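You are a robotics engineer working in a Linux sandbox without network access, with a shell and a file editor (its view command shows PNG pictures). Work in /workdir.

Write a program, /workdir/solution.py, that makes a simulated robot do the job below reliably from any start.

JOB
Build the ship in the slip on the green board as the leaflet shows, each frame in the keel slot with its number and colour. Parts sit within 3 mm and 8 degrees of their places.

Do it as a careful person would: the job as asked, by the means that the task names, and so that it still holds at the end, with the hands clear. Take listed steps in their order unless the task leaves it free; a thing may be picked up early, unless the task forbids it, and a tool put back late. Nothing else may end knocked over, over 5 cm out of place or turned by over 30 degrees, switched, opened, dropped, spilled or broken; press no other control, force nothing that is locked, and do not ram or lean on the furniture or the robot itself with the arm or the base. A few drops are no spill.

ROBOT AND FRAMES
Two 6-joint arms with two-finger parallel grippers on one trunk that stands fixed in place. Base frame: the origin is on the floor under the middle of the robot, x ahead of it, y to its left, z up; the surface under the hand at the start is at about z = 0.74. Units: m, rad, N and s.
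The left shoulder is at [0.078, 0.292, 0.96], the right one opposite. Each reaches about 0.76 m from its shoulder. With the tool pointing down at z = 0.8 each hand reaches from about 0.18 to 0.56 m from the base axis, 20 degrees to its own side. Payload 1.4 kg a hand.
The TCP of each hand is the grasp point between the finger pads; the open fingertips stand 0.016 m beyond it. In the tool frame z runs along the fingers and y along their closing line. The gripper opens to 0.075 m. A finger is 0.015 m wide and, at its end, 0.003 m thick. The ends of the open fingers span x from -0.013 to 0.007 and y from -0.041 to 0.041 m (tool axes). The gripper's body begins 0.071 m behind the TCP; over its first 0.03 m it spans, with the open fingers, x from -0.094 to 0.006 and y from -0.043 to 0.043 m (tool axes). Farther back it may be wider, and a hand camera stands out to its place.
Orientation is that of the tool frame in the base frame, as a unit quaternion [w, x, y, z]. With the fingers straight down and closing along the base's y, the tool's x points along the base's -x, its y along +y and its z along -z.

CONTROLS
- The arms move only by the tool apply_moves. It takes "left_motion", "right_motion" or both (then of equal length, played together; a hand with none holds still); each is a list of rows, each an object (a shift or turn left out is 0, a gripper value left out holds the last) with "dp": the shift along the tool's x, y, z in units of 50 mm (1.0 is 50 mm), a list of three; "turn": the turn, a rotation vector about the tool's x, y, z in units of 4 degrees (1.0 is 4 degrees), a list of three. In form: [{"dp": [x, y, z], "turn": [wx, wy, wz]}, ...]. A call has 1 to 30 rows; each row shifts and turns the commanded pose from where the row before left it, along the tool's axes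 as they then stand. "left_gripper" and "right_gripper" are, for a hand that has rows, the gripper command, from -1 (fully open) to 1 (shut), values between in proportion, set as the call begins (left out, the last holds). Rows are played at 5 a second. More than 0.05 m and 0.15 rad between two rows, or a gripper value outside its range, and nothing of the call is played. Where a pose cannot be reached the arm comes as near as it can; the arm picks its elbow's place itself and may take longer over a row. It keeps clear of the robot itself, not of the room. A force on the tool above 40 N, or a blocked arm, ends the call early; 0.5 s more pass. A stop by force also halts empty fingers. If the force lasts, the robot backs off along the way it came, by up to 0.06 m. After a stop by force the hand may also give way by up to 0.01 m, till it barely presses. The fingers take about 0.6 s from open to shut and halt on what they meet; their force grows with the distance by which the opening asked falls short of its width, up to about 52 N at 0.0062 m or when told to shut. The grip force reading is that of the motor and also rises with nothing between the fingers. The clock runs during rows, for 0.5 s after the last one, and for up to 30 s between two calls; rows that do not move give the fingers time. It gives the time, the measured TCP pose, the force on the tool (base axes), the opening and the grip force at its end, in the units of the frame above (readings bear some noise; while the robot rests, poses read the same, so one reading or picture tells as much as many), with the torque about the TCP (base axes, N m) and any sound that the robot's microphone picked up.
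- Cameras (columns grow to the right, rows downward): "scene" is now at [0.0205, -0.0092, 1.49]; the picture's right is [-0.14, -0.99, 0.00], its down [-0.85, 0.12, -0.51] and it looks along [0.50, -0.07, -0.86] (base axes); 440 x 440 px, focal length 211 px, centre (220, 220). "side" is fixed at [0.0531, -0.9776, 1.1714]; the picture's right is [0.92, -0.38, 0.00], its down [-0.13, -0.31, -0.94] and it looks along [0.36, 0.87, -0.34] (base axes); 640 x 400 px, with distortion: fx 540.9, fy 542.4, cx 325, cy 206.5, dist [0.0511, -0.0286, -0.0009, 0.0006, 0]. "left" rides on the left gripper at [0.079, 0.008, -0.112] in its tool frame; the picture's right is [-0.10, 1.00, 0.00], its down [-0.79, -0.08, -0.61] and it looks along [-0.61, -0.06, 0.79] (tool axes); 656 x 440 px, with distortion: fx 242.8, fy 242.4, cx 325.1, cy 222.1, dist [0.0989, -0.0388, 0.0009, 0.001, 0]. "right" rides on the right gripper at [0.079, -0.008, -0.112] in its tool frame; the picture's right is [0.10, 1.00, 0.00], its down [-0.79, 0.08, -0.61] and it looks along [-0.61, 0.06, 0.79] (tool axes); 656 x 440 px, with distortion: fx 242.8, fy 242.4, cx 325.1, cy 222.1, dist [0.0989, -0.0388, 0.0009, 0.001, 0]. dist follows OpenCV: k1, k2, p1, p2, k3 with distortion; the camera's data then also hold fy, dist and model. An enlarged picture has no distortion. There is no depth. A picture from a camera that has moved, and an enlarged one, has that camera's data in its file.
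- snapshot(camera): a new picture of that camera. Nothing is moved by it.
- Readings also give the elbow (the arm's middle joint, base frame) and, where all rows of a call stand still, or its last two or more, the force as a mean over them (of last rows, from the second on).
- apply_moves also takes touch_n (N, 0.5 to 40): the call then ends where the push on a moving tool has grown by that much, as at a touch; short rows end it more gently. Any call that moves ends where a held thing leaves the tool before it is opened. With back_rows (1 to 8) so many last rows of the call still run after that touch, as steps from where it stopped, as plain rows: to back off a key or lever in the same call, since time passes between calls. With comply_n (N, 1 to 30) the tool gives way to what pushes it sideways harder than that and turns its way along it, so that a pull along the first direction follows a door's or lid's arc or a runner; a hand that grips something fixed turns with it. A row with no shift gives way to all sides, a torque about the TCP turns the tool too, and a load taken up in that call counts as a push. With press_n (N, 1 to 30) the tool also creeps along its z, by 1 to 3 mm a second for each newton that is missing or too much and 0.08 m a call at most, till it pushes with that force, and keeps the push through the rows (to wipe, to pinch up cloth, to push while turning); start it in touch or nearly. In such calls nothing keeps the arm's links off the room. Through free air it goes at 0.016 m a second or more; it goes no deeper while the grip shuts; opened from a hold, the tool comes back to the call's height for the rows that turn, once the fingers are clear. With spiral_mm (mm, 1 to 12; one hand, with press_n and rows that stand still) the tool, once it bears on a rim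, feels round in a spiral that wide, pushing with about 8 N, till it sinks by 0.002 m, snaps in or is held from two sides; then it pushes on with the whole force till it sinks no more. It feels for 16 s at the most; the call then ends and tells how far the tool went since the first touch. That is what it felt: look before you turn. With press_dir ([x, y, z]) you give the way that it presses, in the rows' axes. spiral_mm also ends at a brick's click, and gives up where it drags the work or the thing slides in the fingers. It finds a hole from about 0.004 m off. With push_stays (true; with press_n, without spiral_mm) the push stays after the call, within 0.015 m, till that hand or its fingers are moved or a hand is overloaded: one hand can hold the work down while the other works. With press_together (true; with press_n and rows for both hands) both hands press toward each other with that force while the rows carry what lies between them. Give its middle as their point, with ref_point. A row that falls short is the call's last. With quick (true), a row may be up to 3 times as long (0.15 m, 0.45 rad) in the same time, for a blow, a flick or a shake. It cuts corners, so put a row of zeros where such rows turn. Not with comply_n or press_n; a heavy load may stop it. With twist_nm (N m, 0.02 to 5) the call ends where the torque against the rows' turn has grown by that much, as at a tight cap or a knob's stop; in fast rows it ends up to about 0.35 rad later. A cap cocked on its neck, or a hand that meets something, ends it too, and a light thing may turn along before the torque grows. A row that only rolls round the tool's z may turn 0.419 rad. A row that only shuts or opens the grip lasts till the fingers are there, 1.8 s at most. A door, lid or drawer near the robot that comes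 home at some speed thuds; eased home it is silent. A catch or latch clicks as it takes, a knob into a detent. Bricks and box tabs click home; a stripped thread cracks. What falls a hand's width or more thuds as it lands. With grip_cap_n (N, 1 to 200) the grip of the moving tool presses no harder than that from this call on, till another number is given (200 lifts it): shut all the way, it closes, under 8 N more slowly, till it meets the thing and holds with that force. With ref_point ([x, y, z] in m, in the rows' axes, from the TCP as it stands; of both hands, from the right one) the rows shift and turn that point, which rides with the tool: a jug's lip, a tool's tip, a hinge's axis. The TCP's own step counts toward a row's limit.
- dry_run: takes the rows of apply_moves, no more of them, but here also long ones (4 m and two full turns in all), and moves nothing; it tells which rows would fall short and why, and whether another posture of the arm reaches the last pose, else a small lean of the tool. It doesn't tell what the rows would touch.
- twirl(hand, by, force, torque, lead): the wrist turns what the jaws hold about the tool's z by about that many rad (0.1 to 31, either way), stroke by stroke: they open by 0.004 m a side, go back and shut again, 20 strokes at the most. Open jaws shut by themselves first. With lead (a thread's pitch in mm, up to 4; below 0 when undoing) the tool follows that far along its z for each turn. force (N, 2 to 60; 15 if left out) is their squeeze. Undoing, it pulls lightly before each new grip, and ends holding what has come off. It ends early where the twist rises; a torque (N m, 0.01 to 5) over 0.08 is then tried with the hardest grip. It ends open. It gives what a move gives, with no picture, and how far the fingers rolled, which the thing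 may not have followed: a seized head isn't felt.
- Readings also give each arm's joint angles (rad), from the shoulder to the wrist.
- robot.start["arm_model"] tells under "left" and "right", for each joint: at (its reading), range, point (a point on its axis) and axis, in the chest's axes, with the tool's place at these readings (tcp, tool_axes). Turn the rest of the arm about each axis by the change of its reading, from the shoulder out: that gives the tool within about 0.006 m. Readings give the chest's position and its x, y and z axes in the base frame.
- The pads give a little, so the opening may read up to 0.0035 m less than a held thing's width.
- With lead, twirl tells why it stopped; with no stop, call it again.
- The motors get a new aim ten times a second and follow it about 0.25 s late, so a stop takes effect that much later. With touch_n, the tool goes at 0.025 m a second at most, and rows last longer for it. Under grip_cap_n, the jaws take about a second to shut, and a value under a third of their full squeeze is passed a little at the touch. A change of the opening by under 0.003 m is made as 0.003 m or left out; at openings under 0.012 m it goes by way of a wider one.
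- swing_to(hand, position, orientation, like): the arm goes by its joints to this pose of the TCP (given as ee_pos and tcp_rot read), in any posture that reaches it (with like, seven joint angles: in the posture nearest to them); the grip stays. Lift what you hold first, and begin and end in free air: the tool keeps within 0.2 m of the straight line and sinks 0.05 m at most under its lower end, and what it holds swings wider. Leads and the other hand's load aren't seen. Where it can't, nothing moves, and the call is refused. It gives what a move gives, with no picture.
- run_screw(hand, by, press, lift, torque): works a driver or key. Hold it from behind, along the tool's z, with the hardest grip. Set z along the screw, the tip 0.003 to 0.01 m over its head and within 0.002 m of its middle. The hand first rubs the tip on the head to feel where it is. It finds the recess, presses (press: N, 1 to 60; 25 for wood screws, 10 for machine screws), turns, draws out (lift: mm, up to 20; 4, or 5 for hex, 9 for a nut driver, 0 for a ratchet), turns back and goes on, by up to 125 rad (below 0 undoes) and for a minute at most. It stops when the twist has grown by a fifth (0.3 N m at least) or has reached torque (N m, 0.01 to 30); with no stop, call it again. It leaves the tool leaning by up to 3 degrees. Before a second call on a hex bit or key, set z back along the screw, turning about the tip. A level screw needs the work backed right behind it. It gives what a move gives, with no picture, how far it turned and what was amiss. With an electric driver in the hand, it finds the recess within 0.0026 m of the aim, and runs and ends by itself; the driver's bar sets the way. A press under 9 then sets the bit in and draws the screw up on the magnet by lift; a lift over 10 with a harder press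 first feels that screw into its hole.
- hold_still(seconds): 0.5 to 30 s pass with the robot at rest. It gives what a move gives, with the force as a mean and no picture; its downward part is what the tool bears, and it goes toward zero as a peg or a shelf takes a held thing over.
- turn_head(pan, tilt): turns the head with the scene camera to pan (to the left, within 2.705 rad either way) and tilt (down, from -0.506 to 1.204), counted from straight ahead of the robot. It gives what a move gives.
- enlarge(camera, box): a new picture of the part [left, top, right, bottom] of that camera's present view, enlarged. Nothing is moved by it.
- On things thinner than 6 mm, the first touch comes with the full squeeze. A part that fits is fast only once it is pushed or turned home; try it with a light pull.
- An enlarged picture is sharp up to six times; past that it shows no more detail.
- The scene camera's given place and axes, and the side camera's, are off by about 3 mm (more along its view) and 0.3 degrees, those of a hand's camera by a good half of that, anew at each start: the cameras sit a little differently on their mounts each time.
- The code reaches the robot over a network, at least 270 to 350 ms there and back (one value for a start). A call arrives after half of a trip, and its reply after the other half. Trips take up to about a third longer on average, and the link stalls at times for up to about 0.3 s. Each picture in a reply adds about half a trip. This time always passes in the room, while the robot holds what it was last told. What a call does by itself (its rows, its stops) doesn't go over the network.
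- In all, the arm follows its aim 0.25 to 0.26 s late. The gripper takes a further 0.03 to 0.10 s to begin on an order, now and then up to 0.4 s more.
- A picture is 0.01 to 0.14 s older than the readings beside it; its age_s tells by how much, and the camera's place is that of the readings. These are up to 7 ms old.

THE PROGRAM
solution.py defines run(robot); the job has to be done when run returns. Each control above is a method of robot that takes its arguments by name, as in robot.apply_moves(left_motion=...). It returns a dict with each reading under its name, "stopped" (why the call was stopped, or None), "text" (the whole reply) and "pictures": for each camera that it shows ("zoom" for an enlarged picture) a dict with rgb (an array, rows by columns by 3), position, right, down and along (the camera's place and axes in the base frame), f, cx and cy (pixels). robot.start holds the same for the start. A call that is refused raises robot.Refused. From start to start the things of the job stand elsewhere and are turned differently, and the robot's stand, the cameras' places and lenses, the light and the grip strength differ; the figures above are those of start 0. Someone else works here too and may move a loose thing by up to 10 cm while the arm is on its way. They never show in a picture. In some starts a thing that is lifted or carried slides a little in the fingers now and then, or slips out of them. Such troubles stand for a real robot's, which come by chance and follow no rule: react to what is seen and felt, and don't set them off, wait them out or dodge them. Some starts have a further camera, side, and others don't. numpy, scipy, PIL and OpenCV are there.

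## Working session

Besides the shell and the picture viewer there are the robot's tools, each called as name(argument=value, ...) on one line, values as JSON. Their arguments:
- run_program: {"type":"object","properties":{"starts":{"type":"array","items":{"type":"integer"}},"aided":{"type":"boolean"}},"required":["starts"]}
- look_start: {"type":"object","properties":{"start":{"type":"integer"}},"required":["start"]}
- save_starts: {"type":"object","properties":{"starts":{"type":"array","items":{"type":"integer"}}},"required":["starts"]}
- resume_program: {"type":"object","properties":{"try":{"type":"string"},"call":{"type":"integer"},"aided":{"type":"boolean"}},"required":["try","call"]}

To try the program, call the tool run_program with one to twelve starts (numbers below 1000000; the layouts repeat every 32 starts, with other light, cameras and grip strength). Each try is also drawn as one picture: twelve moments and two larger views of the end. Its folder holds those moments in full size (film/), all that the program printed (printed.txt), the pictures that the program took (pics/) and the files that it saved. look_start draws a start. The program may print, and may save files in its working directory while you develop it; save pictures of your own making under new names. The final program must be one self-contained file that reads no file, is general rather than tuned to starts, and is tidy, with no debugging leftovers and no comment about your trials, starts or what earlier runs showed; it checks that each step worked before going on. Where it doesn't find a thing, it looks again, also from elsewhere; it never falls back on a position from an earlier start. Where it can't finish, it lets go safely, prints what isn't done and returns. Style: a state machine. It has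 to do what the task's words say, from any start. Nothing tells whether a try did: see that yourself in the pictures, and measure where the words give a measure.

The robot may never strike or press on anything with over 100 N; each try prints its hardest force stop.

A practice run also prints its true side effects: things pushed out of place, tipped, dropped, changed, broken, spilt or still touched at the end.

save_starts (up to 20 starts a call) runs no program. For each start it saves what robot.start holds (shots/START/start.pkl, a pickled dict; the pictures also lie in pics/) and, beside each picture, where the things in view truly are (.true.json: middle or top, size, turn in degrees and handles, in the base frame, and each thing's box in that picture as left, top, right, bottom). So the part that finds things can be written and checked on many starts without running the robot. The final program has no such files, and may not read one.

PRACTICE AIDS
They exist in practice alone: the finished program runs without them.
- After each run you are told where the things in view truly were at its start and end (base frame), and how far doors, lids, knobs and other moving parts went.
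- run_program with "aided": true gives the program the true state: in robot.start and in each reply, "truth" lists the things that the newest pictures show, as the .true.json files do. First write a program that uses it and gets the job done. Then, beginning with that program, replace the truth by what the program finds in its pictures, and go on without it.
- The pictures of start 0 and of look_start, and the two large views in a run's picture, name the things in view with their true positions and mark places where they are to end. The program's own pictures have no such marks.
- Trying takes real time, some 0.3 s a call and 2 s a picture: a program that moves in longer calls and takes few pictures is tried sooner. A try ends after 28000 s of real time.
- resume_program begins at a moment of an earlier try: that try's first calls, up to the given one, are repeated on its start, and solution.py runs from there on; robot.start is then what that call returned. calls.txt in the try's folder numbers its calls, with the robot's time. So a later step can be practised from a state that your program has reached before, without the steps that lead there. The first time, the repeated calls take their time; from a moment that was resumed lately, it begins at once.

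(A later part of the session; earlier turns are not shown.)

```bash
cd /workdir && cat src/00_doc.py src/30_kit.py && cat runs/036_start88/log.txt | tail -150 | cut -c1-170
```

```text
"""Builds the model ship in its slip: keel, frames 1 to 9, decks, deckhouse and grating, casks and capstan, masts.

The program holds a polygon model of the board and of every part, and fits these to the pictures.
The head's camera finds the parts. A hand's camera then shows where the hand truly is, how the part lies
in it and where its place is, so that the part can be lined up and worked in by small steps.
`Builder`, at the end of this file, is the state machine that runs the job.
"""
# ----------------------------------------------------------------------------- the kit
# Sizes are in mm. Every part has the axes that it has in the finished ship: x across it,
# y towards the stern, z up. The board's origin lies on its top, under the middle of the slip.

GREEN, BENCH, RUBBER, STEEL = (68, 122, 92), (200, 165, 112), (58, 58, 60), (75, 75, 75)
PLY, BLOCK, BEECH = (214, 186, 140), (190, 160, 115), (196, 146, 98)
PLANK, WALNUT, SPAR = (168, 130, 86), (122, 88, 68), (165, 115, 72)
ROOF, WHITE, HOOP = (135, 100, 78), (215, 215, 210), (45, 40, 35)
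BRASS, DULL_BRASS, UNKNOWN = (215, 175, 55), (135, 120, 25), (0, 0, 0)
BANDS = {1: (185, 50, 50), 2: (235, 125, 45), 3: (240, 205, 65), 4: (70, 160, 75), 5: (55, 150, 160),
         6: (55, 85, 175), 7: (125, 68, 160), 8: (232, 140, 185), 9: (55, 55, 58)}
FRAME_WIDTH = {1: 58, 2: 71, 3: 80, 4: 86, 5: 90, 6: 83, 7: 75, 8: 64, 9: 46}
FRAME_FULLNESS = {1: 0, 2: 0.15, 3: 0.42, 4: 0.68, 5: 1, 6: 0.91, 7: 0.66, 8: 0.43, 9: 0.35}
BOARD_X, BOARD_Y, BOARD_THICK, GRID = (-205, 125), (-430, 430), 5, 20
RACKS = [(-100, 262 + 46 * k) for k in range(4)] + [(40, 216 + 46 * k) for k in range(5)]
KEEL_STAND, KEEL_BLOCKS = (-140, 5), [(-140, -77.5), (-140, 87.5)]
MAST_STANDS = [(15, -192), (85, -192)]
GROOVE_FLOOR, KEEL_TOP, DECK_LEVEL, DECK_TOP = 14, 61.3, 61.8, 4


def rectangle(half_x, half_y, y=0):
    return [(-half_x, y - half_y), (half_x, y - half_y), (half_x, y + half_y), (-half_x, y + half_y)]


def mirrored(half):
    return half + [(-a, b) for a, b in half[::-1]]


def slot_y(number):
    return 150 - 30 * number


def board_shape():
    shape = Shape().box(BOARD_X, BOARD_Y, (-BOARD_THICK, 0), GREEN)
    dot = 860 / 1024                                    # the grid is printed on a raster this fine
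    ys = (np.floor((np.arange(-400, 401, GRID) + 430) / dot) + 0.5) * dot - 430
    shape.lines = MM * np.array([[(x, -400, 0), (x, 400, 0)] for x in range(-190, 111, GRID)] +
                                [[(-190, y, 0), (110, y, 0)] for y in ys])
    return shape.done()


def bench_shape():
    """The bench's top, with a patch of no known colour where the leaflet stands."""
    shape = Shape().box((-235, 500), (-1000, 1000), (-40, -BOARD_THICK), BENCH)
    return shape.box((140, 500), (-280, 280), (-BOARD_THICK, 0.5 - BOARD_THICK), UNKNOWN).done()


def slip_shape():
    shape = Shape().prism(rectangle(41.4, 149.5), 2, 0, 5, RUBBER).prism(rectangle(40, 148), 2, 5, 13.1, BEECH)
    return shape.prism(rectangle(11.5, 138.9), 2, 13.1, 27.7, BEECH, [rectangle(2.65, 130.4)]).done()


def stands_shape():
    shape = Shape()
    for sides in (np.array([2.9, 7.9]), np.array([-7.9, -2.9])):
        for x, y in RACKS:
            shape.box((x - 22, x + 22), y + sides, (0, 10), BLOCK)
        for x, y in KEEL_BLOCKS:
            shape.box(x + sides, (y - 17.5, y + 17.5), (0, 10), BLOCK)
    for centre in MAST_STANDS:
        shape.prism(np.add(rectangle(9.5, 9.5), centre), 2, 0, 10, PLY, [np.add(rectangle(4.5, 4.5), centre)])
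    return shape.done()


def keel_shape():
    top = KEEL_TOP
    cuts = [(slot_y(n), [(4, top), (2.8, top - 2), (2.8, 37.8)]) for n in BANDS]
    cuts += [(y, [(4.8, top), (4.8, 68.2), (3.7, 70.2)]) for y in (135, 15, -15, -135)]
    outline = [(-130, 2), (-128.5, 0), (128.5, 0), (130, 2), (130, 13), (134, 36.5), (154, 45.5), (160, top)]
    for y, half in sorted(cuts, reverse=True):
        outline += [(y + a, z) for a, z in mirrored(half)]
    outline += [(-160, top), (-160, 68), (-191, 76), (-191, 71.5), (-165, 64), (-156, 42), (-145, 24), (-130, 15)]
    shape = Shape().prism(outline, 0, -2.5, 2.5, PLY)
    for n, colour in BANDS.items():
        shape.box((-2.6, 2.6), (slot_y(n) - 5, slot_y(n) + 5), (26.7, 37.7), colour)
    return shape.done()


def frame_shape(number):
    w, fullness = FRAME_WIDTH[number] / 2, FRAME_FULLNESS[number]
    lean = np.array([(0.427 * w, 1.48), (0.688 * w, 8.99), (0.859 * w, 18.13), (0.964 * w, 28.1), (w, 38.2)])
    full = np.array([(0.601 * w, 1.34), (0.794 * w, 6.23), (0.911 * w, 14.63), (0.978 * w, 25.64), (w, 37.8)])
    half = [(2.75, 22.3), (2.75, 2), (3.9, 0), *(lean + fullness * (full - lean)),
            (w, 56), (w - 2.7, 56), (w - 3.4, 54), (w - 3.4, 46)]
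    shape = Shape().prism(mirrored(half), 1, -2.52, 2.52, PLY)
    return shape.box((-13, 13), (-2.62, 2.62), (40.1, 46.2), BANDS[number]).done()


def deck_shape(side, holes, hatch_y, hatch_half, socket_y, rings):
    shape = Shape().prism(mirrored(side), 2, 0, DECK_TOP, PLANK, [rectangle(2.76, 5.3, y) for y in holes])
    shape.prism(rectangle(18.45, hatch_half + 3.05, hatch_y), 2, DECK_TOP, 12.9, WALNUT,
                [rectangle(15.4, hatch_half, hatch_y)])
    for centre, inner, outer, top in [((0, socket_y), 4.25, 7.46, 19.9)] + rings:
        shape.lathe([(outer, DECK_TOP), (outer, top), (inner, top), (inner, DECK_TOP)], WALNUT, centre)
    return shape.done()


def fore_deck_shape():
    side = [(39, 74), (35.4, 45), (31.5, 15), (26, -15), (17, -45), (5.7, -76.5)]
    return deck_shape(side, (60, -60), 29, 15.4, -7, [((0, -37), 8.95, 10.9, 8.9)])


def aft_deck_shape():
    side = [(16.7, 78.5), (23.8, 41), (29.6, 11), (34, -19), (37.1, -49), (39, -78)]
    return deck_shape(side, (56, -64), 7, 23.4, -39, [((x, -53), 6.9, 8.85, 8.9) for x in (-25, 25)])


def block(levels):
    """Rings for a lofted block, from rows of its half width, half length and height."""
    return [[(x, y, z) for x, y in rectangle(half_x, half_y)] for half_x, half_y, z in levels]


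def house_shape():
    walls = [(14.1, 22, 0), (15.1, 23, 1), (15.1, 23, 25.9)]
    roof = [(16.1, 24, 26), (17.1, 25, 27), (17.1, 25, 28), (16.1, 24, 29)]
    return Shape().loft(block(walls + roof), [WHITE] * 2 + [ROOF] * 4).done()


def grating_shape():
    shape = Shape().loft(block([(14.1, 14.1, 0), (15.1, 15.1, 1), (15.1, 15.1, 20.9)]), WALNUT)
    for centre in itertools.product((-9, -3, 3, 9), repeat=2):
        shape.prism(np.add(rectangle(1.85, 1.85), centre), 2, 20.9, 21, HOOP)
    return shape.done()


def cask_shape():
    lower = [(0, 0), (5.68, 0), (6.22, 1), (6.7, 5.05), (6.8, 6.25)]
    profile = lower + [(7.23, 10)] + [(r, 20 - z) for r, z in lower[::-1]]
    return Shape().lathe(profile, [SPAR] * 3 + [HOOP, SPAR, SPAR, HOOP, SPAR, SPAR, BEECH]).done()


def capstan_shape():
    profile = [(0, 0), (7.4, 0), (8.33, 1), (8.33, 5.7), (6.74, 9), (6.16, 14.9), (8.57, 17), (8.57, 19.85), (0, 22)]
    return Shape(shiny=True).lathe(profile, [DULL_BRASS] * 7 + [BRASS]).done()


def mast_shape():
    profile = [(0, 0), (2.94, 0), (3.87, 1.5), (4, 95.4), (9.08, 98.8), (9.08, 100.8), (2.69, 100.8), (2.11, 137.8),
               (2.77, 139.2), (1.96, 141), (0, 141)]
    return Shape().lathe(profile, [SPAR] * 3 + [WALNUT] * 3 + [SPAR] * 4).done()


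def finger_shape(side):
    """A finger in the tool's axes, with the hand shut; it lies on the `side` (1 or -1) of the closing line."""
    sections = [(15.8, -4.5, 6, 0, 1.4), (13.5, -7, 6.5, 0, 2.05), (-2, -17, 6.5, 0, 4.8), (-11.5, -25, 6.5, 0, 6.45),
                (-20, -33, 6.5, 1, 10), (-40, -62, 6.5, 2.3, 18.4), (-48, -90, 6.5, 2.8, 22), (-62, -90, 6.5, 3, 26)]
    rings = [[(x, side * y, z) for x, y in ((x0, y0), (x1, y0), (x1, y1), (x0, y1))] for z, x0, x1, y0, y1 in sections]
    return Shape().loft(rings, STEEL).done()


def palm_shape():
    """The gripper behind its fingers, with the camera on its rod, in the tool's axes."""
    shape = Shape().box((-94, 6), (-48, 48), (-86, -62), STEEL).box((-96, -72), (-14, 14), (-108, -86), STEEL)
    shape.lathe([(0, -195), (30, -195), (30, -86), (0, -86)], STEEL, (-44, 0), 10)
    return shape.box((-15, 68), (-10, 10), (-126, -118), STEEL).box((66, 100), (-21, 21), (-138, -104), STEEL).done()


def shelf_shape():
    """The beam that carries the robot's arms, in the base frame."""
    return Shape().box((-140, 164), (-437, 437), (818, 860), RUBBER).done()


# How each kind of part is handled, in mm and degrees.
#   spots    points in the part where the pads may close on it
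#   widths   the part's width between the pads, for each direction of the tool in which it may be taken
#   lean     the tool's best lean, and how far from it the part is still handled well
#   turns    how many turns about its z leave the part looking the same
#   ends     the y of the two ends that have to find their way in, or 0 for a short part
#   gates    heights of the leading and the trailing end over the seat, from clear of it to home
#   caught   the height under which the seat guides the part by itself
#   play     shifts and turns by which it can move in its seat
#   falls    turns about x and y that lay it on a side, each with its width along that axis where it is then taken
#   catches  points at which the fingertips can take it when it lies on a side
#   stands   where on the board it is kept, if it has a stand
Kind = namedtuple("Kind", "spots widths lean turns ends gates caught play falls catches stands", defaults=[{}, (), ()])
ALL_ROUND, HOME = dict.fromkeys(range(0, 360, 15), 15), (-2, -2)
KEEL = Kind([(0, y, 49) for y in (0, -15, 15, -45, 45)], {90: 5, 270: 5}, (5, 20), 1, (-128, 128),
            [(19, 32), (6, 19), (3, 5), HOME], 8, (0.2, 0.4, 0.2, 0.05, 1, 0.05),
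            {(0, 90): 9.6, (0, -90): 9.6}, [(0, y, z) for z in (67.5, 69.5, 71.5) for y in (-15, 15)], [KEEL_STAND])
DECK_WAY = [(12.5, 21), (3.5, 12.5), (1.5, 3), HOME], 6, (0.3, 0.4, 0.3, 0.1, 1, 0.2)
AFT_DECK = Kind([(0, -39, 16.5)], ALL_ROUND, (10, 13), 1, (-64, 56), *DECK_WAY)
FORE_DECK = Kind([(0, -7, 16.5)], ALL_ROUND, (10, 13), 1, (-60, 60), *DECK_WAY)
BOX_WAY = [(12.5, 12.5), (3.5, 3.5), HOME], 6, (0.3, 0.3, 0.3, 0.3, 0.3, 1)
HOUSE = Kind([(0, 0, 23)], {0: 50, 90: 34}, (10, 20), 2, (0, 0), *BOX_WAY, {(86, 0): 34, (0, 86): 50}, [(0, 0, 20)])
GRATING = Kind([(0, 0, 20)], {0: 30}, (5, 20), 4, (0, 0), *BOX_WAY, {(90, 0): 30}, [(0, 0, 16)])
PEG_WAY = [(8.5, 8.5), (0, 0), HOME], 2.5, (0.4, 0.4, 0.3, 1, 1, 0)
CASK = Kind([(0, 0, 16.5)], {0: 14}, (10, 20), 24, (0, 0), *PEG_WAY, {(90, 0): 14}, [(0, 0, z) for z in (11, 13, 15)])
CAPSTAN = Kind([(0, 0, 17)], {0: 17}, (10, 20), 24, (0, 0), *PEG_WAY, {(90, 0): 17}, [(0, 0, 17)])
MAST = Kind([(0, 0, 116)], {0: 5}, (10, 20), 24, (0, 0), [(19.5, 19.5), (10.5, 10.5), HOME], 11, (0.3, 0.3, 0.3, 1, 1, 0),
            {(87.2, 0): 5}, [(0, 0, 114)], MAST_STANDS)
LEANS, LOW_LEANS = np.arange(-42, 61, 7), (-32, -26, -12, 0, 15, 30, 34, 37, 40, 43, 48)
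PAD = np.array([-1, 0, 9]) * MM                          # the middle of the pads, in the tool's axes
FINGERTIP = finger_shape(1).points * (1, 0, 1)
SHELF = shelf_shape()


def frame_kind(number):
    w = FRAME_WIDTH[number] / 2
    spots = [(side * x, 0, 40) for x in (14, 17, 20, 23) for side in (-1, 1) if x < w - 4]
    horns = [(side * (w - 1.7), 0, z) for z in (52.5, 54.5, 56.5) for side in (-1, 1)]
    return Kind(spots, {0: 5, 180: 5}, (25, 20), 1, (0, 0), [(50, 50), (34, 34), (17, 17), HOME], 16,
                (0.3, 0.3, 0.3, 1, 1, 3), {(90, 0): 3.4, (-90, 0): 3.4}, horns, RACKS)


class Part(Body):
    """A part of the kit. It is to end at `seat` on its `host`."""

    def __init__(self, name, kind, shape, host, seat):
        super().__init__(shape, pose())
        self.name, self.kind, self.host = name, kind, host
        self.seat = pose(np.array(seat) * MM)
        self.seated, self.failures = False, 0
        self.astray = False                 # it was dropped or moved, and may lie anyhow on top of other things
        self.merit = 0                      # how well the pictures bear out where it is thought to be
        self.unsearched = []                # areas of the board where a hand's camera is still to look for it
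        self.tried = []                     # poses of the tool in which it has been reached for
        self.skin = shape.skin(0.006)
        if kind is MAST:                    # a thin pole would pass between the points of a hand's skin
            self.hull = Shape().lathe([(0, 0), (12, 0), (12, 141), (0, 141)], SPAR).done()
        self.surface, self.faces = shape.surface(norm(shape.high - shape.low) / 28)
        self.round, self.long, self.is_frame = kind.turns > 4, any(kind.ends), kind.stands is RACKS
        self.stubby = self.round and not kind.stands
        self.size = norm((shape.high - shape.low)[:2])
        self.falls = np.array([(0, 0, 0)] + [(*fall, 0) for fall in kind.falls]) * DEG
        self.rests = self.resting(self.falls)
        self.spins = pose(turn=rot(np.outer(np.arange(kind.turns) * 2 * np.pi / kind.turns, (0, 0, 1))))
        grips, self.widths, self.dislikes, self.grip_rests = map(np.array, zip(*self.standing_grips(), *self.low_grips()))
        self.grips = self.spins[:, None] @ grips        # for each grip, all the twins that the part's symmetry gives

    def resting(self, turns):
        """Poses on a level floor, for the part turned by so much."""
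        tipped, shape = rot(turns), self.shape
        lowest = (shape.points @ tipped[:, 2].T).min(0)
        return pose(-(tipped @ shape.middle) * (1, 1, 0) - np.outer(lowest, (0, 0, 1)), tipped)

    def standing_grips(self):
        """Yields the grips for the upright part: the tool's pose, the width, how bad it is, and the rest it is for."""
        spots, (best, span) = np.array(self.kind.spots) * MM, self.kind.lean
        for spot, (yaw, width), lean in itertools.product(spots, self.kind.widths.items(), LEANS):
            dislike = ((lean - best) / span) ** 2 + 3 * (lean > 52) + norm(spot - spots[0]) / 0.03
            yield pose(spot, tool_turn(yaw * DEG, lean * DEG)) @ pose(-PAD), width * MM, dislike, 0

    def low_grips(self):
        """The same for the part on a side: the fingers close along the axis of its fall, with their tips low."""
        catches = np.reshape(self.kind.catches, (-1, 3)) * MM
        for rest, (fall, width) in enumerate(self.kind.falls.items(), 1):
            yaws = np.arctan2(fall[1], fall[0]) + np.array([-0.5, 0.5]) * np.pi
            for catch, yaw, lean, lift in itertools.product(catches, yaws, LOW_LEANS, (0, 0.0015)):
                turn = tool_turn(yaw, lean * DEG)
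                tips = FINGERTIP @ turn.T
                tip = np.r_[tips[tips[:, 2] < tips[:, 2].min() + 0.0005, :2].mean(0), tips[:, 2].min()]
                x, y, z = apply(self.rests[rest], catch)
                grip = inv(self.rests[rest]) @ pose((x, y, max(z - 0.006, 0.0013) + lift) - tip, turn)
                yield grip, width * MM, 5 + 1500 * (catch[2] - catches[0, 2]) + 4500 * lift, rest
< truncated lines 262-352 >
... 2.7] w 11.6
   f476 v1 tool[ 0.4 -0.1  0.6][-0.1 -0.  -0. ] st 0.68/769 | cam 0.64/61 [-0.1  0.1  0. ][0.  0.  0.1] | keel 0.58/42 [ 0.3  0.1 -0.1][-0.  -0.8 -0. ] | aft deck 0.66/25
      gate 0 f476 [ 0.4 -0.1  4.2] r[1.3 0.8 0.2] aim [-2.7  0.3] d [-0.2 -0.4 -3.8] F [-0.5  0.4  1.6] w 11.6
   f477 v1 tool[ 0.6  0.1 -0. ][-0.1  0.1  0. ] st 0.68/780 | cam 0.49/69 [1.  0.1 0. ][ 0.  0. -0.] | keel 0.55/43 [ 0.3  0.1 -0. ][ 0.  -1.3 -0. ] | aft deck 0.67/260 [
      gate 0 f477 [-0.5  0.9  5.9] r[-0.3 -0.3 -0.2] aim [-1.  -0.4] d [ 0.  -1.4 -5.3] F [-1.2 -3.2  3.5] w 11.6
   f478 v1 tool[-1.  -0.5 -0.4][ 0.  -0.2 -0.1] st 0.67/764 | cam 0.47/62 [0.1 0.  0. ][ 0.  0. -0.] | keel 0.57/43 [ 0.2  0.  -0. ][ 0.  -1.9 -0. ] | aft deck 0.68/264 [
      gate 0 f478 [-0.4 -0.3  4.4] r[0.3 0.4 0.1] aim [-1.  -0.9] d [-0.2  0.2 -4.6] F [-1.3 -0.9  2.3] w 11.6
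   f479 v1 tool[ 0.5 -0.7  0.2][-0.1  0.   0. ] st 0.68/800 | cam 0.46/67 [0.  0.2 0. ][0. 0. 0.] | keel 0.57/43 [ 0.3  0.1 -0.1][ 0. -2. -0.] | aft deck 0.67/269 [-0.1 -
      gate 0 f479 [ 0.2 -0.8  4.8] r[-0.8 -0.2 -0. ] aim [-1.  -0.9] d [-1.7 -1.2 -4.6] F [-0.9 -2.7  2.9] w 11.6
   f480 v1 tool[-0.1  0.4  0. ][ 0.  -0.2 -0.2] st 0.68/765 | cam 0.50/66 [ 0.1 -0.1  0. ][ 0.   0.  -0.1] | keel 0.54/39 [ 0.4 -0.1 -0.1][-0.  -1.2 -0. ] | aft deck 0.68
      gate 0 f480 [-2.3 -0.7  6.5] r[-1.2 -0.6  0.2] aim [-2.  -0.7] d [-0.3 -0.3 -7. ] F [0.  2.6 2.2] w 11.6
   f481 v1 tool[ 0.4  0.2 -0. ][-0.1  0.   0.2] st 0.68/773 | cam 0.47/66 [ 0. -0.  0.][0. 0. 0.] | keel 0.60/44 [ 0.4 -0.  -0. ][-0.  -0.7 -0. ] | aft deck 0.66/265 [-0.
   EXC Trouble('the near cask does not go in')
[1031 t=2570 real=5861 cpu=627] recover near cask
      gate 0 f481 [ 0.5 -0.2  4.6] r[-1.  -0.4 -0.1] aim [0.4 0.1] d [-0.5 -0.1 -4.8] F [-0.7 -0.4  2.4] w 11.6
[1032 t=2574 real=5874 cpu=627] set_down near cask
   EXC Trouble('there is no place to put down the near cask')
[1032 t=2574 real=5874 cpu=628] recover near cask
[1033 t=2578 real=5878 cpu=628] carry near cask
   f482 v2 tool[0.2 0.4 0.1][ 0.1 -0.1  0. ] st 0.73/2762 | cam 0.52/64 [-0.2 -0.2  0. ][0. 0. 0.] | keel 0.68/38 [ 0.3 -0.2 -0.2][-0.   0.2 -0. ] | aft deck 0.66/263 [-0
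   f483 v1 tool[ 0.2 -0.1 -0.1][-0.  -0.1 -0. ] st 0.70/872 | cam 0.55/63 [-0. -0.  0.][0. 0. 0.] | keel 0.63/39 [ 0.2 -0.  -0.2][-0.   0.3  0. ] | aft deck 0.66/255 [-0.
[1036 t=2579 real=5886 cpu=632] line_up near cask
   f484 v1 tool[-0.2  0.   0.2][ 0. -0. -0.] st 0.70/785 | cam 0.60/62 [-0.8  0.1  0. ][ 0.   0.  -0.1] | keel 0.64/41 [ 0.2  0.  -0.2][-0.   0.9 -0. ] | aft deck 0.66/25
      gate 8.5 f484 [-0.6 -1.1  8.4] r[-0.3  0.   0. ] aim [-0.8 -0.7] d [ 0.   0.2 -0. ] F [ 0.4 -0.8  0.6] w 11.6
[1038 t=2588 real=5895 cpu=633] work_in near cask
   f485 v1 tool[ 0.3  0.2 -0.3][0.1 0.  0. ] st 0.68/756 | cam 0.61/62 [ 0. -0.  0.][ 0.  0. -0.] | keel 0.47/43 [ 0.4 -0.  -0.1][-0.   0.6 -0. ] | aft deck 0.68/261 [ 0.
      gate 0 f485 [ 0.7 -0.5  4.4] r[0.6 0.3 0. ] aim [-0.8 -0.7] d [-1.2  0.  -3.5] F [-1.8  0.3  2. ] w 11.6
   f486 v1 tool[ 0.2 -0.   0.4][ 0.  -0.   0.1] st 0.68/757 | cam 0.63/60 [-0.1 -0.1  0. ][0. 0. 0.] | keel 0.48/41 [ 0.4 -0.  -0.1][-0.  0. -0.] | aft deck 0.68/262 [ 0.
      gate 0 f486 [ 0.7 -0.5  4.2] r[ 0.2  0.3 -0. ] aim [-0.8 -0.7] d [-1.7 -1.6 -4.8] F [-0.3 -0.3  2.5] w 11.6
   f487 v1 tool[-0.   0.2 -0.3][-0.  -0.   0.1] st 0.69/751 | cam 0.59/65 [-0. -0.  0.][0. 0. 0.] | keel 0.52/41 [ 0.5 -0.  -0.1][-0.  -0.4 -0. ] | aft deck 0.71/264 [ 0.
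      gate 0 f487 [ 0.4 -0.6  4.4] r[-0.1  0.  -0. ] aim [-1.  -0.5] d [-1.1  0.1 -4.1] F [-1.5 -0.4  2.9] w 11.6
   f488 v1 tool[0.3 0.6 0.4][-0.1  0.1  0.1] st 0.69/761 | cam 0.51/66 [ 0.9 -0.2  0. ][0. 0. 0.] | keel 0.46/43 [ 0.2 -0.1  0. ][-0.  -0.6 -0. ] | aft deck 0.71/270 [-0.
      gate 0 f488 [ 0.5 -0.6  4.5] r[-0.8 -0.6  0. ] aim [-1.  -0.5] d [-2.8 -1.7 -5.2] F [0.1 3.  1.4] w 11.6
   f489 v1 tool[-0.3 -0.4 -0.2][ 0.2 -0.2 -0.1] st 0.68/751 | cam 0.47/61 [-0.6 -0.1  0. ][ 0.   0.  -0.1] | keel 0.59/43 [ 0.4 -0.  -0.1][-0.  -1.3  0. ] | aft deck 0.67
      gate 0 f489 [ 0.5 -0.1  4.5] r[1.1 0.3 0.1] aim [-1.1 -0.3] d [-0.2  0.3 -3.9] F [-0.9  0.4  1.9] w 11.6
   f490 v1 tool[1.2 0.3 0.8][-0.1  0.1  0.1] st 0.68/769 | cam 0.47/62 [ 0.7 -0.1  0. ][0.  0.  0.1] | keel 0.51/40 [ 0.3 -0.1  0. ][-0.  -1.6 -0. ] | aft deck 0.68/270 [
      gate 0 f490 [ 0.7 -0.5  4.6] r[-0.4 -0.7 -0.1] aim [-1.1 -0.3] d [-2.1 -1.8 -4.9] F [0.  0.6 1.6] w 11.6
   f491 v1 tool[-0.3 -0.2 -1.2][ 0.1 -0.2  0.1] st 0.71/733 | cam 0.47/67 [ 0.2 -0.2  0. ][ 0.   0.  -0.1] | keel 0.54/43 [ 0.3 -0.1 -0. ][-0.  -1.3 -0. ] | aft deck 0.78
      gate 0 f491 [-1.3  1.2  6.3] r[-0.5 -0.6  0.1] aim [-1.3 -0.2] d [-0.9 -0.5 -5.9] F [-1.8 -1.7  2.9] w 11.6
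   f492 v1 tool[-0.2  0.  -0. ][ 0.1  0.  -0.1] st 0.71/753 | cam 0.49/67 [ 0.  -0.1  0. ][ 0.  0. -0.] | keel 0.46/41 [ 0.2 -0.   0. ][ 0.   0.2 -0. ] | aft deck 0.74/26
      gate 0 f492 [-1.6 -0.7  6.3] r[-2.  -0.9  0.3] aim [-1. -1.] d [-1.1 -0.3 -7.1] F [-1.8 -2.1  4. ] w 11.6
   f493 v1 tool[-0.2  0.1  0.3][ 0.  0. -0.] st 0.71/759 | cam 0.41/66 [-0.6  0.   0. ][ 0.   0.  -0.1] | keel 0.53/42 [ 0.3  0.  -0. ][-0.  1.  0.] | aft deck 0.78/270 [
      gate 0 f493 [ 0.7 -0.5  4.3] r[-1.2 -0.8 -0.3] aim [-0.3 -0.6] d [-1.2 -0.3 -5. ] F [-1.8 -0.3  2.3] w 11.6
   f494 v1 tool[-0.2 -0.1 -0. ][-0.   0.1  0.1] st 0.72/757 | cam 0.60/66 [-0.4 -0.   0. ][0.  0.  0.1] | keel 0.42/43 [ 0.5 -0.  -0. ][-0.   1.1 -0. ] | aft deck 0.78/26
      gate 0 f494 [ 0.7 -0.5  4.3] r[-1.  -0.6 -0.2] aim [-0.3 -0.6] d [-2.  -1.2 -4.9] F [-0.3  0.5  1.7] w 11.6
   f495 v1 tool[0.1 0.  0. ][-0. -0. -0.] st 0.71/742 | cam 0.60/61 [-0.  0.  0.][0. 0. 0.] | keel 0.46/43 [ 0.4  0.  -0. ][-0.   0.6  0. ] | aft deck 0.75/261 [ 0.  -0.8
      gate 0 f495 [ 0.7 -0.5  4.1] r[ 0.6 -0.  -0.2] aim [-0.1 -0.9] d [-0.1 -0.5 -3.7] F [-1.9 -1.9  3.9] w 11.6
   f496 v1 tool[-0.   0.1  0. ][-0.1  0.  -0. ] st 0.71/756 | cam 0.59/67 [-0.  0.  0.][0. 0. 0.] | keel 0.52/40 [ 0.5  0.  -0. ][-0.   0.7  0. ] | aft deck 0.76/267 [ 0.
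      gate 0 f496 [ 0.7 -0.5  4.2] r[-0.3 -0.3 -0. ] aim [-0.1 -0.9] d [-2.3 -1.8 -5. ] F [-1.4  0.3  2. ] w 11.6
   f497 v1 tool[ 0.1 -0.2 -0.1][0.1 0.  0. ] st 0.70/748 | cam 0.53/67 [ 0.1 -0.   0. ][0. 0. 0.] | keel 0.48/41 [ 0.5  0.  -0. ][-0.   0.7 -0. ] | aft deck 0.73/265 [-0.
      gate 0 f497 [ 0.7 -0.5  4.5] r[-0.4 -0.5  0.1] aim [-0.1 -1.3] d [-0.7 -0.5 -4.4] F [-0.9 -0.9  1.8] w 11.6
   f498 v1 tool[-0.   0.2  0.2][-0.  -0.1  0. ] st 0.71/735 | cam 0.45/62 [ 0.7 -0.   0. ][0.  0.  0.1] | keel 0.50/39 [ 0.3 -0.  -0. ][-0.   0.2 -0. ] | aft deck 0.76/26
      gate 0 f498 [ 0.7 -0.5  4.4] r[-0.3 -0.6  0.1] aim [-0.1 -1.3] d [-1.9 -2.1 -4.9] F [-0.6  1.3  2.4] w 11.6
   f499 v1 tool[-0.1 -0.2  0.1][-0. -0. -0.] st 0.71/774 | cam 0.46/65 [0.2 0.1 0. ][ 0.  0. -0.] | keel 0.55/40 [ 0.4  0.  -0. ][ 0.   0.2 -0. ] | aft deck 0.73/261 [ 0.
      gate 0 f499 [-0.3 -2.9  6.1] r[-0.5  0.2  0.2] aim [-1.6 -1.9] d [-1.1  0.9 -6.1] F [-1.1  0.1  2.9] w 11.6
   f500 v1 tool[ 0.2  0.1 -0.3][ 0.   0.1 -0. ] st 0.70/741 | cam 0.60/61 [-0.9  0.1  0. ][ 0.  0. -0.] | keel 0.45/41 [ 0.5  0.1 -0. ][ 0.   0.2 -0. ] | aft deck 0.76/26
      gate 0 f500 [ 0.6 -0.3  4.1] r[ 0.   0.1 -0. ] aim [-0.6  0.2] d [-0.5  0.3 -3.8] F [-0.8 -0.4  2.3] w 11.6
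   f501 v1 tool[ 0.1  0.2 -0.4][0.  0.1 0. ] st 0.69/734 | cam 0.60/63 [-0.  -0.1  0. ][ 0.  0. -0.] | keel 0.43/42 [ 0.6 -0.   0. ][ 0.  -0.2 -0. ] | aft deck 0.74/264 [
      gate 0 f501 [ 0.6 -0.4  4.3] r[-0.1 -0.   0.2] aim [-0.6  0.2] d [-2.4 -0.7 -4.6] F [-1.9 -1.1  3.2] w 11.6
   f502 v1 tool[-0.5  0.   0.4][-0.1  0.1  0. ] st 0.70/748 | cam 0.56/62 [0. 0. 0.][0. 0. 0.] | keel 0.46/43 [0.5 0.  0.1][ 0.  -0.7 -0. ] | aft deck 0.73/268 [ 0.  -0.7
      gate 0 f502 [ 0.5 -0.1  4.3] r[ 0.2  0.1 -0.2] aim [-0.5 -0.1] d [-0.1 -0.2 -4.6] F [0.3 2.9 1.9] w 11.6
   f503 v1 tool[0.7 0.6 0.7][-0.   0.   0.1] st 0.69/767 | cam 0.48/67 [ 0.8 -0.   0. ][0.  0.  0.1] | keel 0.46/43 [ 0.3 -0.   0. ][-0.  -0.9 -0. ] | aft deck 0.69/271 [
      gate 0 f503 [ 0.7 -0.5  4.7] r[-1.2 -0.6 -0. ] aim [-0.5 -0.1] d [-2.  -2.  -5.4] F [0.5 3.2 0.5] w 11.6
   f504 v1 tool[-0.4 -0.7 -1.1][ 0.1 -0.1 -0. ] st 0.71/733 | cam 0.50/67 [ 0.1 -0.1  0. ][ 0.   0.  -0.1] | keel 0.47/43 [ 0.3 -0.1 -0. ][ 0.  -0.3 -0. ] | aft deck 0.76
      gate 0 f504 [-1.8  2.8  6.4] r[-0.5 -0.2  0.2] aim [-1.7  1.6] d [-1.   0.2 -6.1] F [-2.  -0.5  2.1] w 11.6
   f505 v1 tool[-0.  -0.2 -0. ][ 0.1  0.1 -0. ] st 0.71/754 | cam 0.44/68 [ 0.  -0.1  0. ][ 0.   0.  -0.1] | keel 0.46/41 [ 0.2 -0.1  0. ][ 0.   0.3 -0. ] | aft deck 0.76
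      gate 0 f505 [ 0.7 -0.4  4.6] r[-1.2 -1.1  0.4] aim [ 0.6 -1.3] d [-0.4 -0.5 -5.2] F [-0.9 -1.3  2.2] w 11.6
   f506 v1 tool[-0.2 -0.5 -0.1][ 0.1 -0.   0.1] st 0.70/748 | cam 0.40/60 [-0. -0.  0.][0. 0. 0.] | keel 0.47/39 [ 0.3 -0.   0. ][-0.   0.1 -0. ] | aft deck 0.77/264 [ 0.
      gate 0 f506 [ 0.7 -0.5  4.5] r[-0.6 -0.2  0.3] aim [ 0.6 -1.3] d [-1.  -1.6 -4.6] F [-1.8 -3.3  1.5] w 11.6
   f507 v1 tool[-0.1  1.   0.5][-0.1  0.1 -0.1] st 0.71/750 | cam 0.59/65 [-0.8  0.1  0. ][0. 0. 0.] | keel 0.44/42 [0.5 0.  0.1][-0.   0.6 -0. ] | aft deck 0.74/258 [ 0.
      gate 0 f507 [ 0.8 -2.2  6.2] r[-0.6 -0.1 -0.1] aim [-0.2 -1.4] d [-1.  -0.2 -6.5] F [-0.5 -1.   3.4] w 11.6
   f508 v1 tool[-0.1 -0.1 -0.1][-0.   0.1 -0.1] st 0.71/730 | cam 0.62/63 [-0.1  0.   0. ][0. 0. 0.] | keel 0.37/41 [0.5 0.  0. ][ 0.  -0.3 -0. ] | aft deck 0.75/260 [-0.
      gate 0 f508 [0.4 0.1 4.2] r[ 0.5  0.3 -0.2] aim [-1.4  0.1] d [-0.4 -0.  -4. ] F [-0.8  0.5  2.1] w 11.6
   f509 v1 tool[0.1 0.3 0.3][0.1 0.1 0. ] st 0.70/747 | cam 0.58/67 [ 0. -0.  0.][ 0.  0. -0.] | keel 0.50/43 [ 0.5 -0.   0.1][-0.  -0.4 -0. ] | aft deck 0.75/269 [-0.1 -
      gate 0 f509 [ 0.6 -0.5  4.4] r[-0.4 -0.1  0. ] aim [-1.4  0.1] d [-2.9 -1.2 -5.1] F [0.3 1.7 2. ] w 11.6
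   f510 v1 tool[-0.3 -0.1 -0.6][-0.1 -0.1  0.1] st 0.67/749 | cam 0.66/62 [-0.1 -0.   0. ][0. 0. 0.] | keel 0.48/42 [ 0.5 -0.   0.1][-0.  -1.2 -0. ] | aft deck 0.67/256 [
      gate 0 f510 [0.4 0.1 4.4] r[0.5 0.5 0. ] aim [-0.9  0.3] d [-0.6  0.5 -3.6] F [-1.3  1.   3. ] w 11.6
   f511 v1 tool[0.9 0.2 1. ][ 0.   0.1 -0. ] st 0.68/774 | cam 0.50/60 [0.9 0.  0. ][0.  0.  0.1] | keel 0.47/43 [0.3 0.  0. ][-0.  -1.9 -0. ] | aft deck 0.69/271 [-0.  -
      gate 0 f511 [ 0.7 -0.6  4.4] r[-0.8 -0.2  0.3] aim [-0.9  0.3] d [-1.3 -1.5 -4.9] F [-0.6  0.8  3.2] w 11.6
   f512 v1 tool[-0.5 -0.5 -0.5][ 0.  -0.3  0.1] st 0.69/727 | cam 0.47/62 [ 0.1 -0.1  0. ][ 0.  0. -0.] | keel 0.51/40 [ 0.2 -0.   0. ][-0. -2. -0.] | aft deck 0.71/257 [
      gate 0 f512 [0.3 0.2 4.3] r[0.  0.1 0.3] aim [-0.5 -0.4] d [-0.5  0.3 -4.5] F [-0.7 -0.8  1.7] w 11.6
   f513 v1 tool[ 0.6 -0.   0.5][-0. -0.  0.] st 0.70/750 | cam 0.45/61 [ 0. -0.  0.][0. 0. 0.] | keel 0.47/40 [ 0.3 -0.   0. ][-0.  -2.1 -0. ] | aft deck 0.75/273 [-0.2 -
      gate 0 f513 [ 0.5 -0.6  4.4] r[-0.5 -0.3  0.1] aim [-0.5 -0.4] d [-1.5 -1.4 -4.8] F [-0.3 -3.6  2.4] w 11.6
   f514 v1 tool[ 0.1  0.1 -0.2][-0.1 -0.1 -0.1] st 0.69/752 | cam 0.46/67 [ 0.1 -0.   0. ][ 0.  0. -0.] | keel 0.47/42 [ 0.3 -0.   0. ][ 0.  -1.6 -0. ] | aft deck 0.68/25
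      gate 0 f514 [-1.1 -1.8  6.4] r[-0.7  0.   0.2] aim [-1.  -1.4] d [-0.4  0.1 -5.9] F [-1.2 -2.6  3.1] w 11.6
   f515 v1 tool[-0.5 -0.2 -0.2][ 0.  -0.1 -0.1] st 0.68/764 | cam 0.49/66 [ 0.1 -0.   0. ][ 0.  0. -0.] | keel 0.44/41 [ 0.3 -0.   0. ][ 0.  -1.6 -0. ] | aft deck 0.68/25
      gate 0 f515 [-1.  -1.8  6.3] r[-0.7  0.1  0.3] aim [-1.  -1.4] d [-1.3 -0.7 -6.5] F [-1.6  2.   1.2] w 11.6
   f516 v1 tool[ 0.  -0.2  0. ][-0.  -0.1 -0. ] st 0.69/747 | cam 0.45/61 [-0.  0.  0.][ 0.  0. -0.] | keel 0.48/41 [ 0.2  0.  -0. ][ 0.  -1.8 -0. ] | aft deck 0.70/265 [
      gate 0 f516 [ 0.2 -0.4  4.5] r[-0.3 -0.4  0.1] aim [-0.9 -0.4] d [-0.1  0.1 -4.6] F [-1.  -1.   1.7] w 11.6
   f517 v1 tool[ 0.6 -0.2  0.7][-0.1 -0.1  0. ] st 0.70/767 | cam 0.48/62 [-0.   0.1  0. ][0.  0.  0.1] | keel 0.48/42 [ 0.3  0.  -0.1][-0.  -1.7 -0. ] | aft deck 0.73/26
      gate 0 f517 [ 0.6 -0.5  4.4] r[-0.4 -0.5  0.1] aim [-0.9 -0.4] d [-1.9 -1.3 -4.9] F [-0.6  0.6  1.5] w 11.6
   f518 v1 tool[-0.1 -0.  -0.6][ 0. -0.  0.] st 0.72/748 | cam 0.52/67 [ 0.1 -0.1  0. ][ 0.   0.  -0.1] | keel 0.46/41 [ 0.3 -0.  -0. ][ 0. -1. -0.] | aft deck 0.77/264 [
      gate 0 f518 [-2.   0.3  6.2] r[-1.  -0.3  0.2] aim [-1.4  0.4] d [-0.4  0.4 -6.2] F [-2.1 -1.3  2.6] w 11.6
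   f519 v1 tool[-0.  -0.1 -0.2][ 0.  -0.  -0.1] st 0.70/753 | cam 0.47/63 [0. 0. 0.][ 0.  0. -0.] | keel 0.50/40 [ 0.3  0.  -0. ][ 0. -1. -0.] | aft deck 0.75/273 [ 0.1 -
      gate 0 f519 [ 0.6 -0.3  4.5] r[-1.1 -0.3  0.1] aim [ 0.2 -0.1] d [-0.3  0.3 -4.3] F [-0.9 -1.1  2.4] w 11.6
   f520 v1 tool[-0.   0.   0.2][-0.1  0.  -0.1] st 0.70/749 | cam 0.46/62 [0.1 0.  0. ][ 0.  0. -0.] | keel 0.49/42 [ 0.3  0.  -0. ][ 0.  -0.8 -0. ] | aft deck 0.75/267 [
      gate 0 f520 [ 0.6 -0.3  4.3] r[-1.1 -0.2  0.3] aim [ 0.2 -0.1] d [-1.5 -1.3 -5. ] F [-1.5  0.7  2.2] w 11.6
   f521 v1 tool[ 0.1 -0.   0.1][-0.   0.1  0.1] st 0.71/744 | cam 0.52/67 [-0.   0.1  0. ][0. 0. 0.] | keel 0.46/41 [0.3 0.  0. ][ 0.   0.3 -0. ] | aft deck 0.76/264 [ 0.
      gate 0 f521 [-1.8 -1.2  6.2] r[-1.1 -0.4 -0.1] aim [-2.  -0.2] d [-1.1  0.9 -6.3] F [-2.  -1.3  3.1] w 11.6
   f522 v1 tool[-0.4  0.1  0. ][ 0.   0.  -0.1] st 0.71/751 | cam 0.66/61 [-1.   0.1  0. ][ 0.  0. -0.] | keel 0.52/40 [ 0.5  0.1 -0. ][ 0.  -0.3 -0. ] | aft deck 0.76/26
      gate 0 f522 [ 0.5 -0.6  4.1] r[0.5 0.2 0.1] aim [-1.4 -1.4] d [-0.4 -0.9 -4.1] F [-0.9 -0.2  3.2] w 11.6
   f523 v1 tool[ 0.   0.  -0.2][0.  0.1 0. ] st 0.71/741 | cam 0.48/67 [ 0.9 -0.   0. ][0. 0. 0.] | keel 0.47/42 [ 0.3 -0.  -0. ][ 0. -0. -0.] | aft deck 0.78/264 [-0.  -
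      gate 0 f523 [-2.1 -1.3  6.2] r[-0.8 -0.4 -0.1] aim [-2.2 -0.3] d [-1.   1.1 -6.2] F [-0.3  0.3  2.1] w 11.6
   f524 v1 tool[-0.1 -0.  -0.1][-0.  -0.1  0.1] st 0.72/745 | cam 0.44/63 [ 0. -0.  0.][0. 0. 0.] | keel 0.52/42 [ 0.3 -0.  -0.1][-0.   0.4 -0. ] | aft deck 0.78/263 [ 0.
   EXC Trouble('the near cask does not go in')
[1118 t=2808 real=6621 cpu=667] recover near cask
      gate 0 f524 [ 0.6 -0.5  4.4] r[-0.3 -0.2 -0.1] aim [ 0.7 -0. ] d [-0.5  0.6 -4.7] F [-0.7 -0.6  3.2] w 11.6
[1119 t=2812 real=6634 cpu=667] set_down near cask
   EXC Trouble('there is no place to put down the near cask')
[1119 t=2812 real=6634 cpu=668] recover near cask
[1120 t=2816 real=6638 cpu=668] set_down near cask
   EXC Trouble('there is no place to put down the near cask')
[1120 t=2816 real=6639 cpu=668] recover near cask
[1121 t=2819 real=6643 cpu=668] set_down near cask
   EXC Trouble('there is no place to put down the near cask')
[1121 t=2819 real=6643 cpu=669] recover near cask
[1122 t=2823 real=6648 cpu=669] set_down near cask
   EXC Trouble('there is no place to put down the near cask')
[1122 t=2823 real=6648 cpu=670] recover near cask
[1123 t=2826 real=6652 cpu=670] let_go near cask
[1126 t=2836 real=6678 cpu=670] finish near cask
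```

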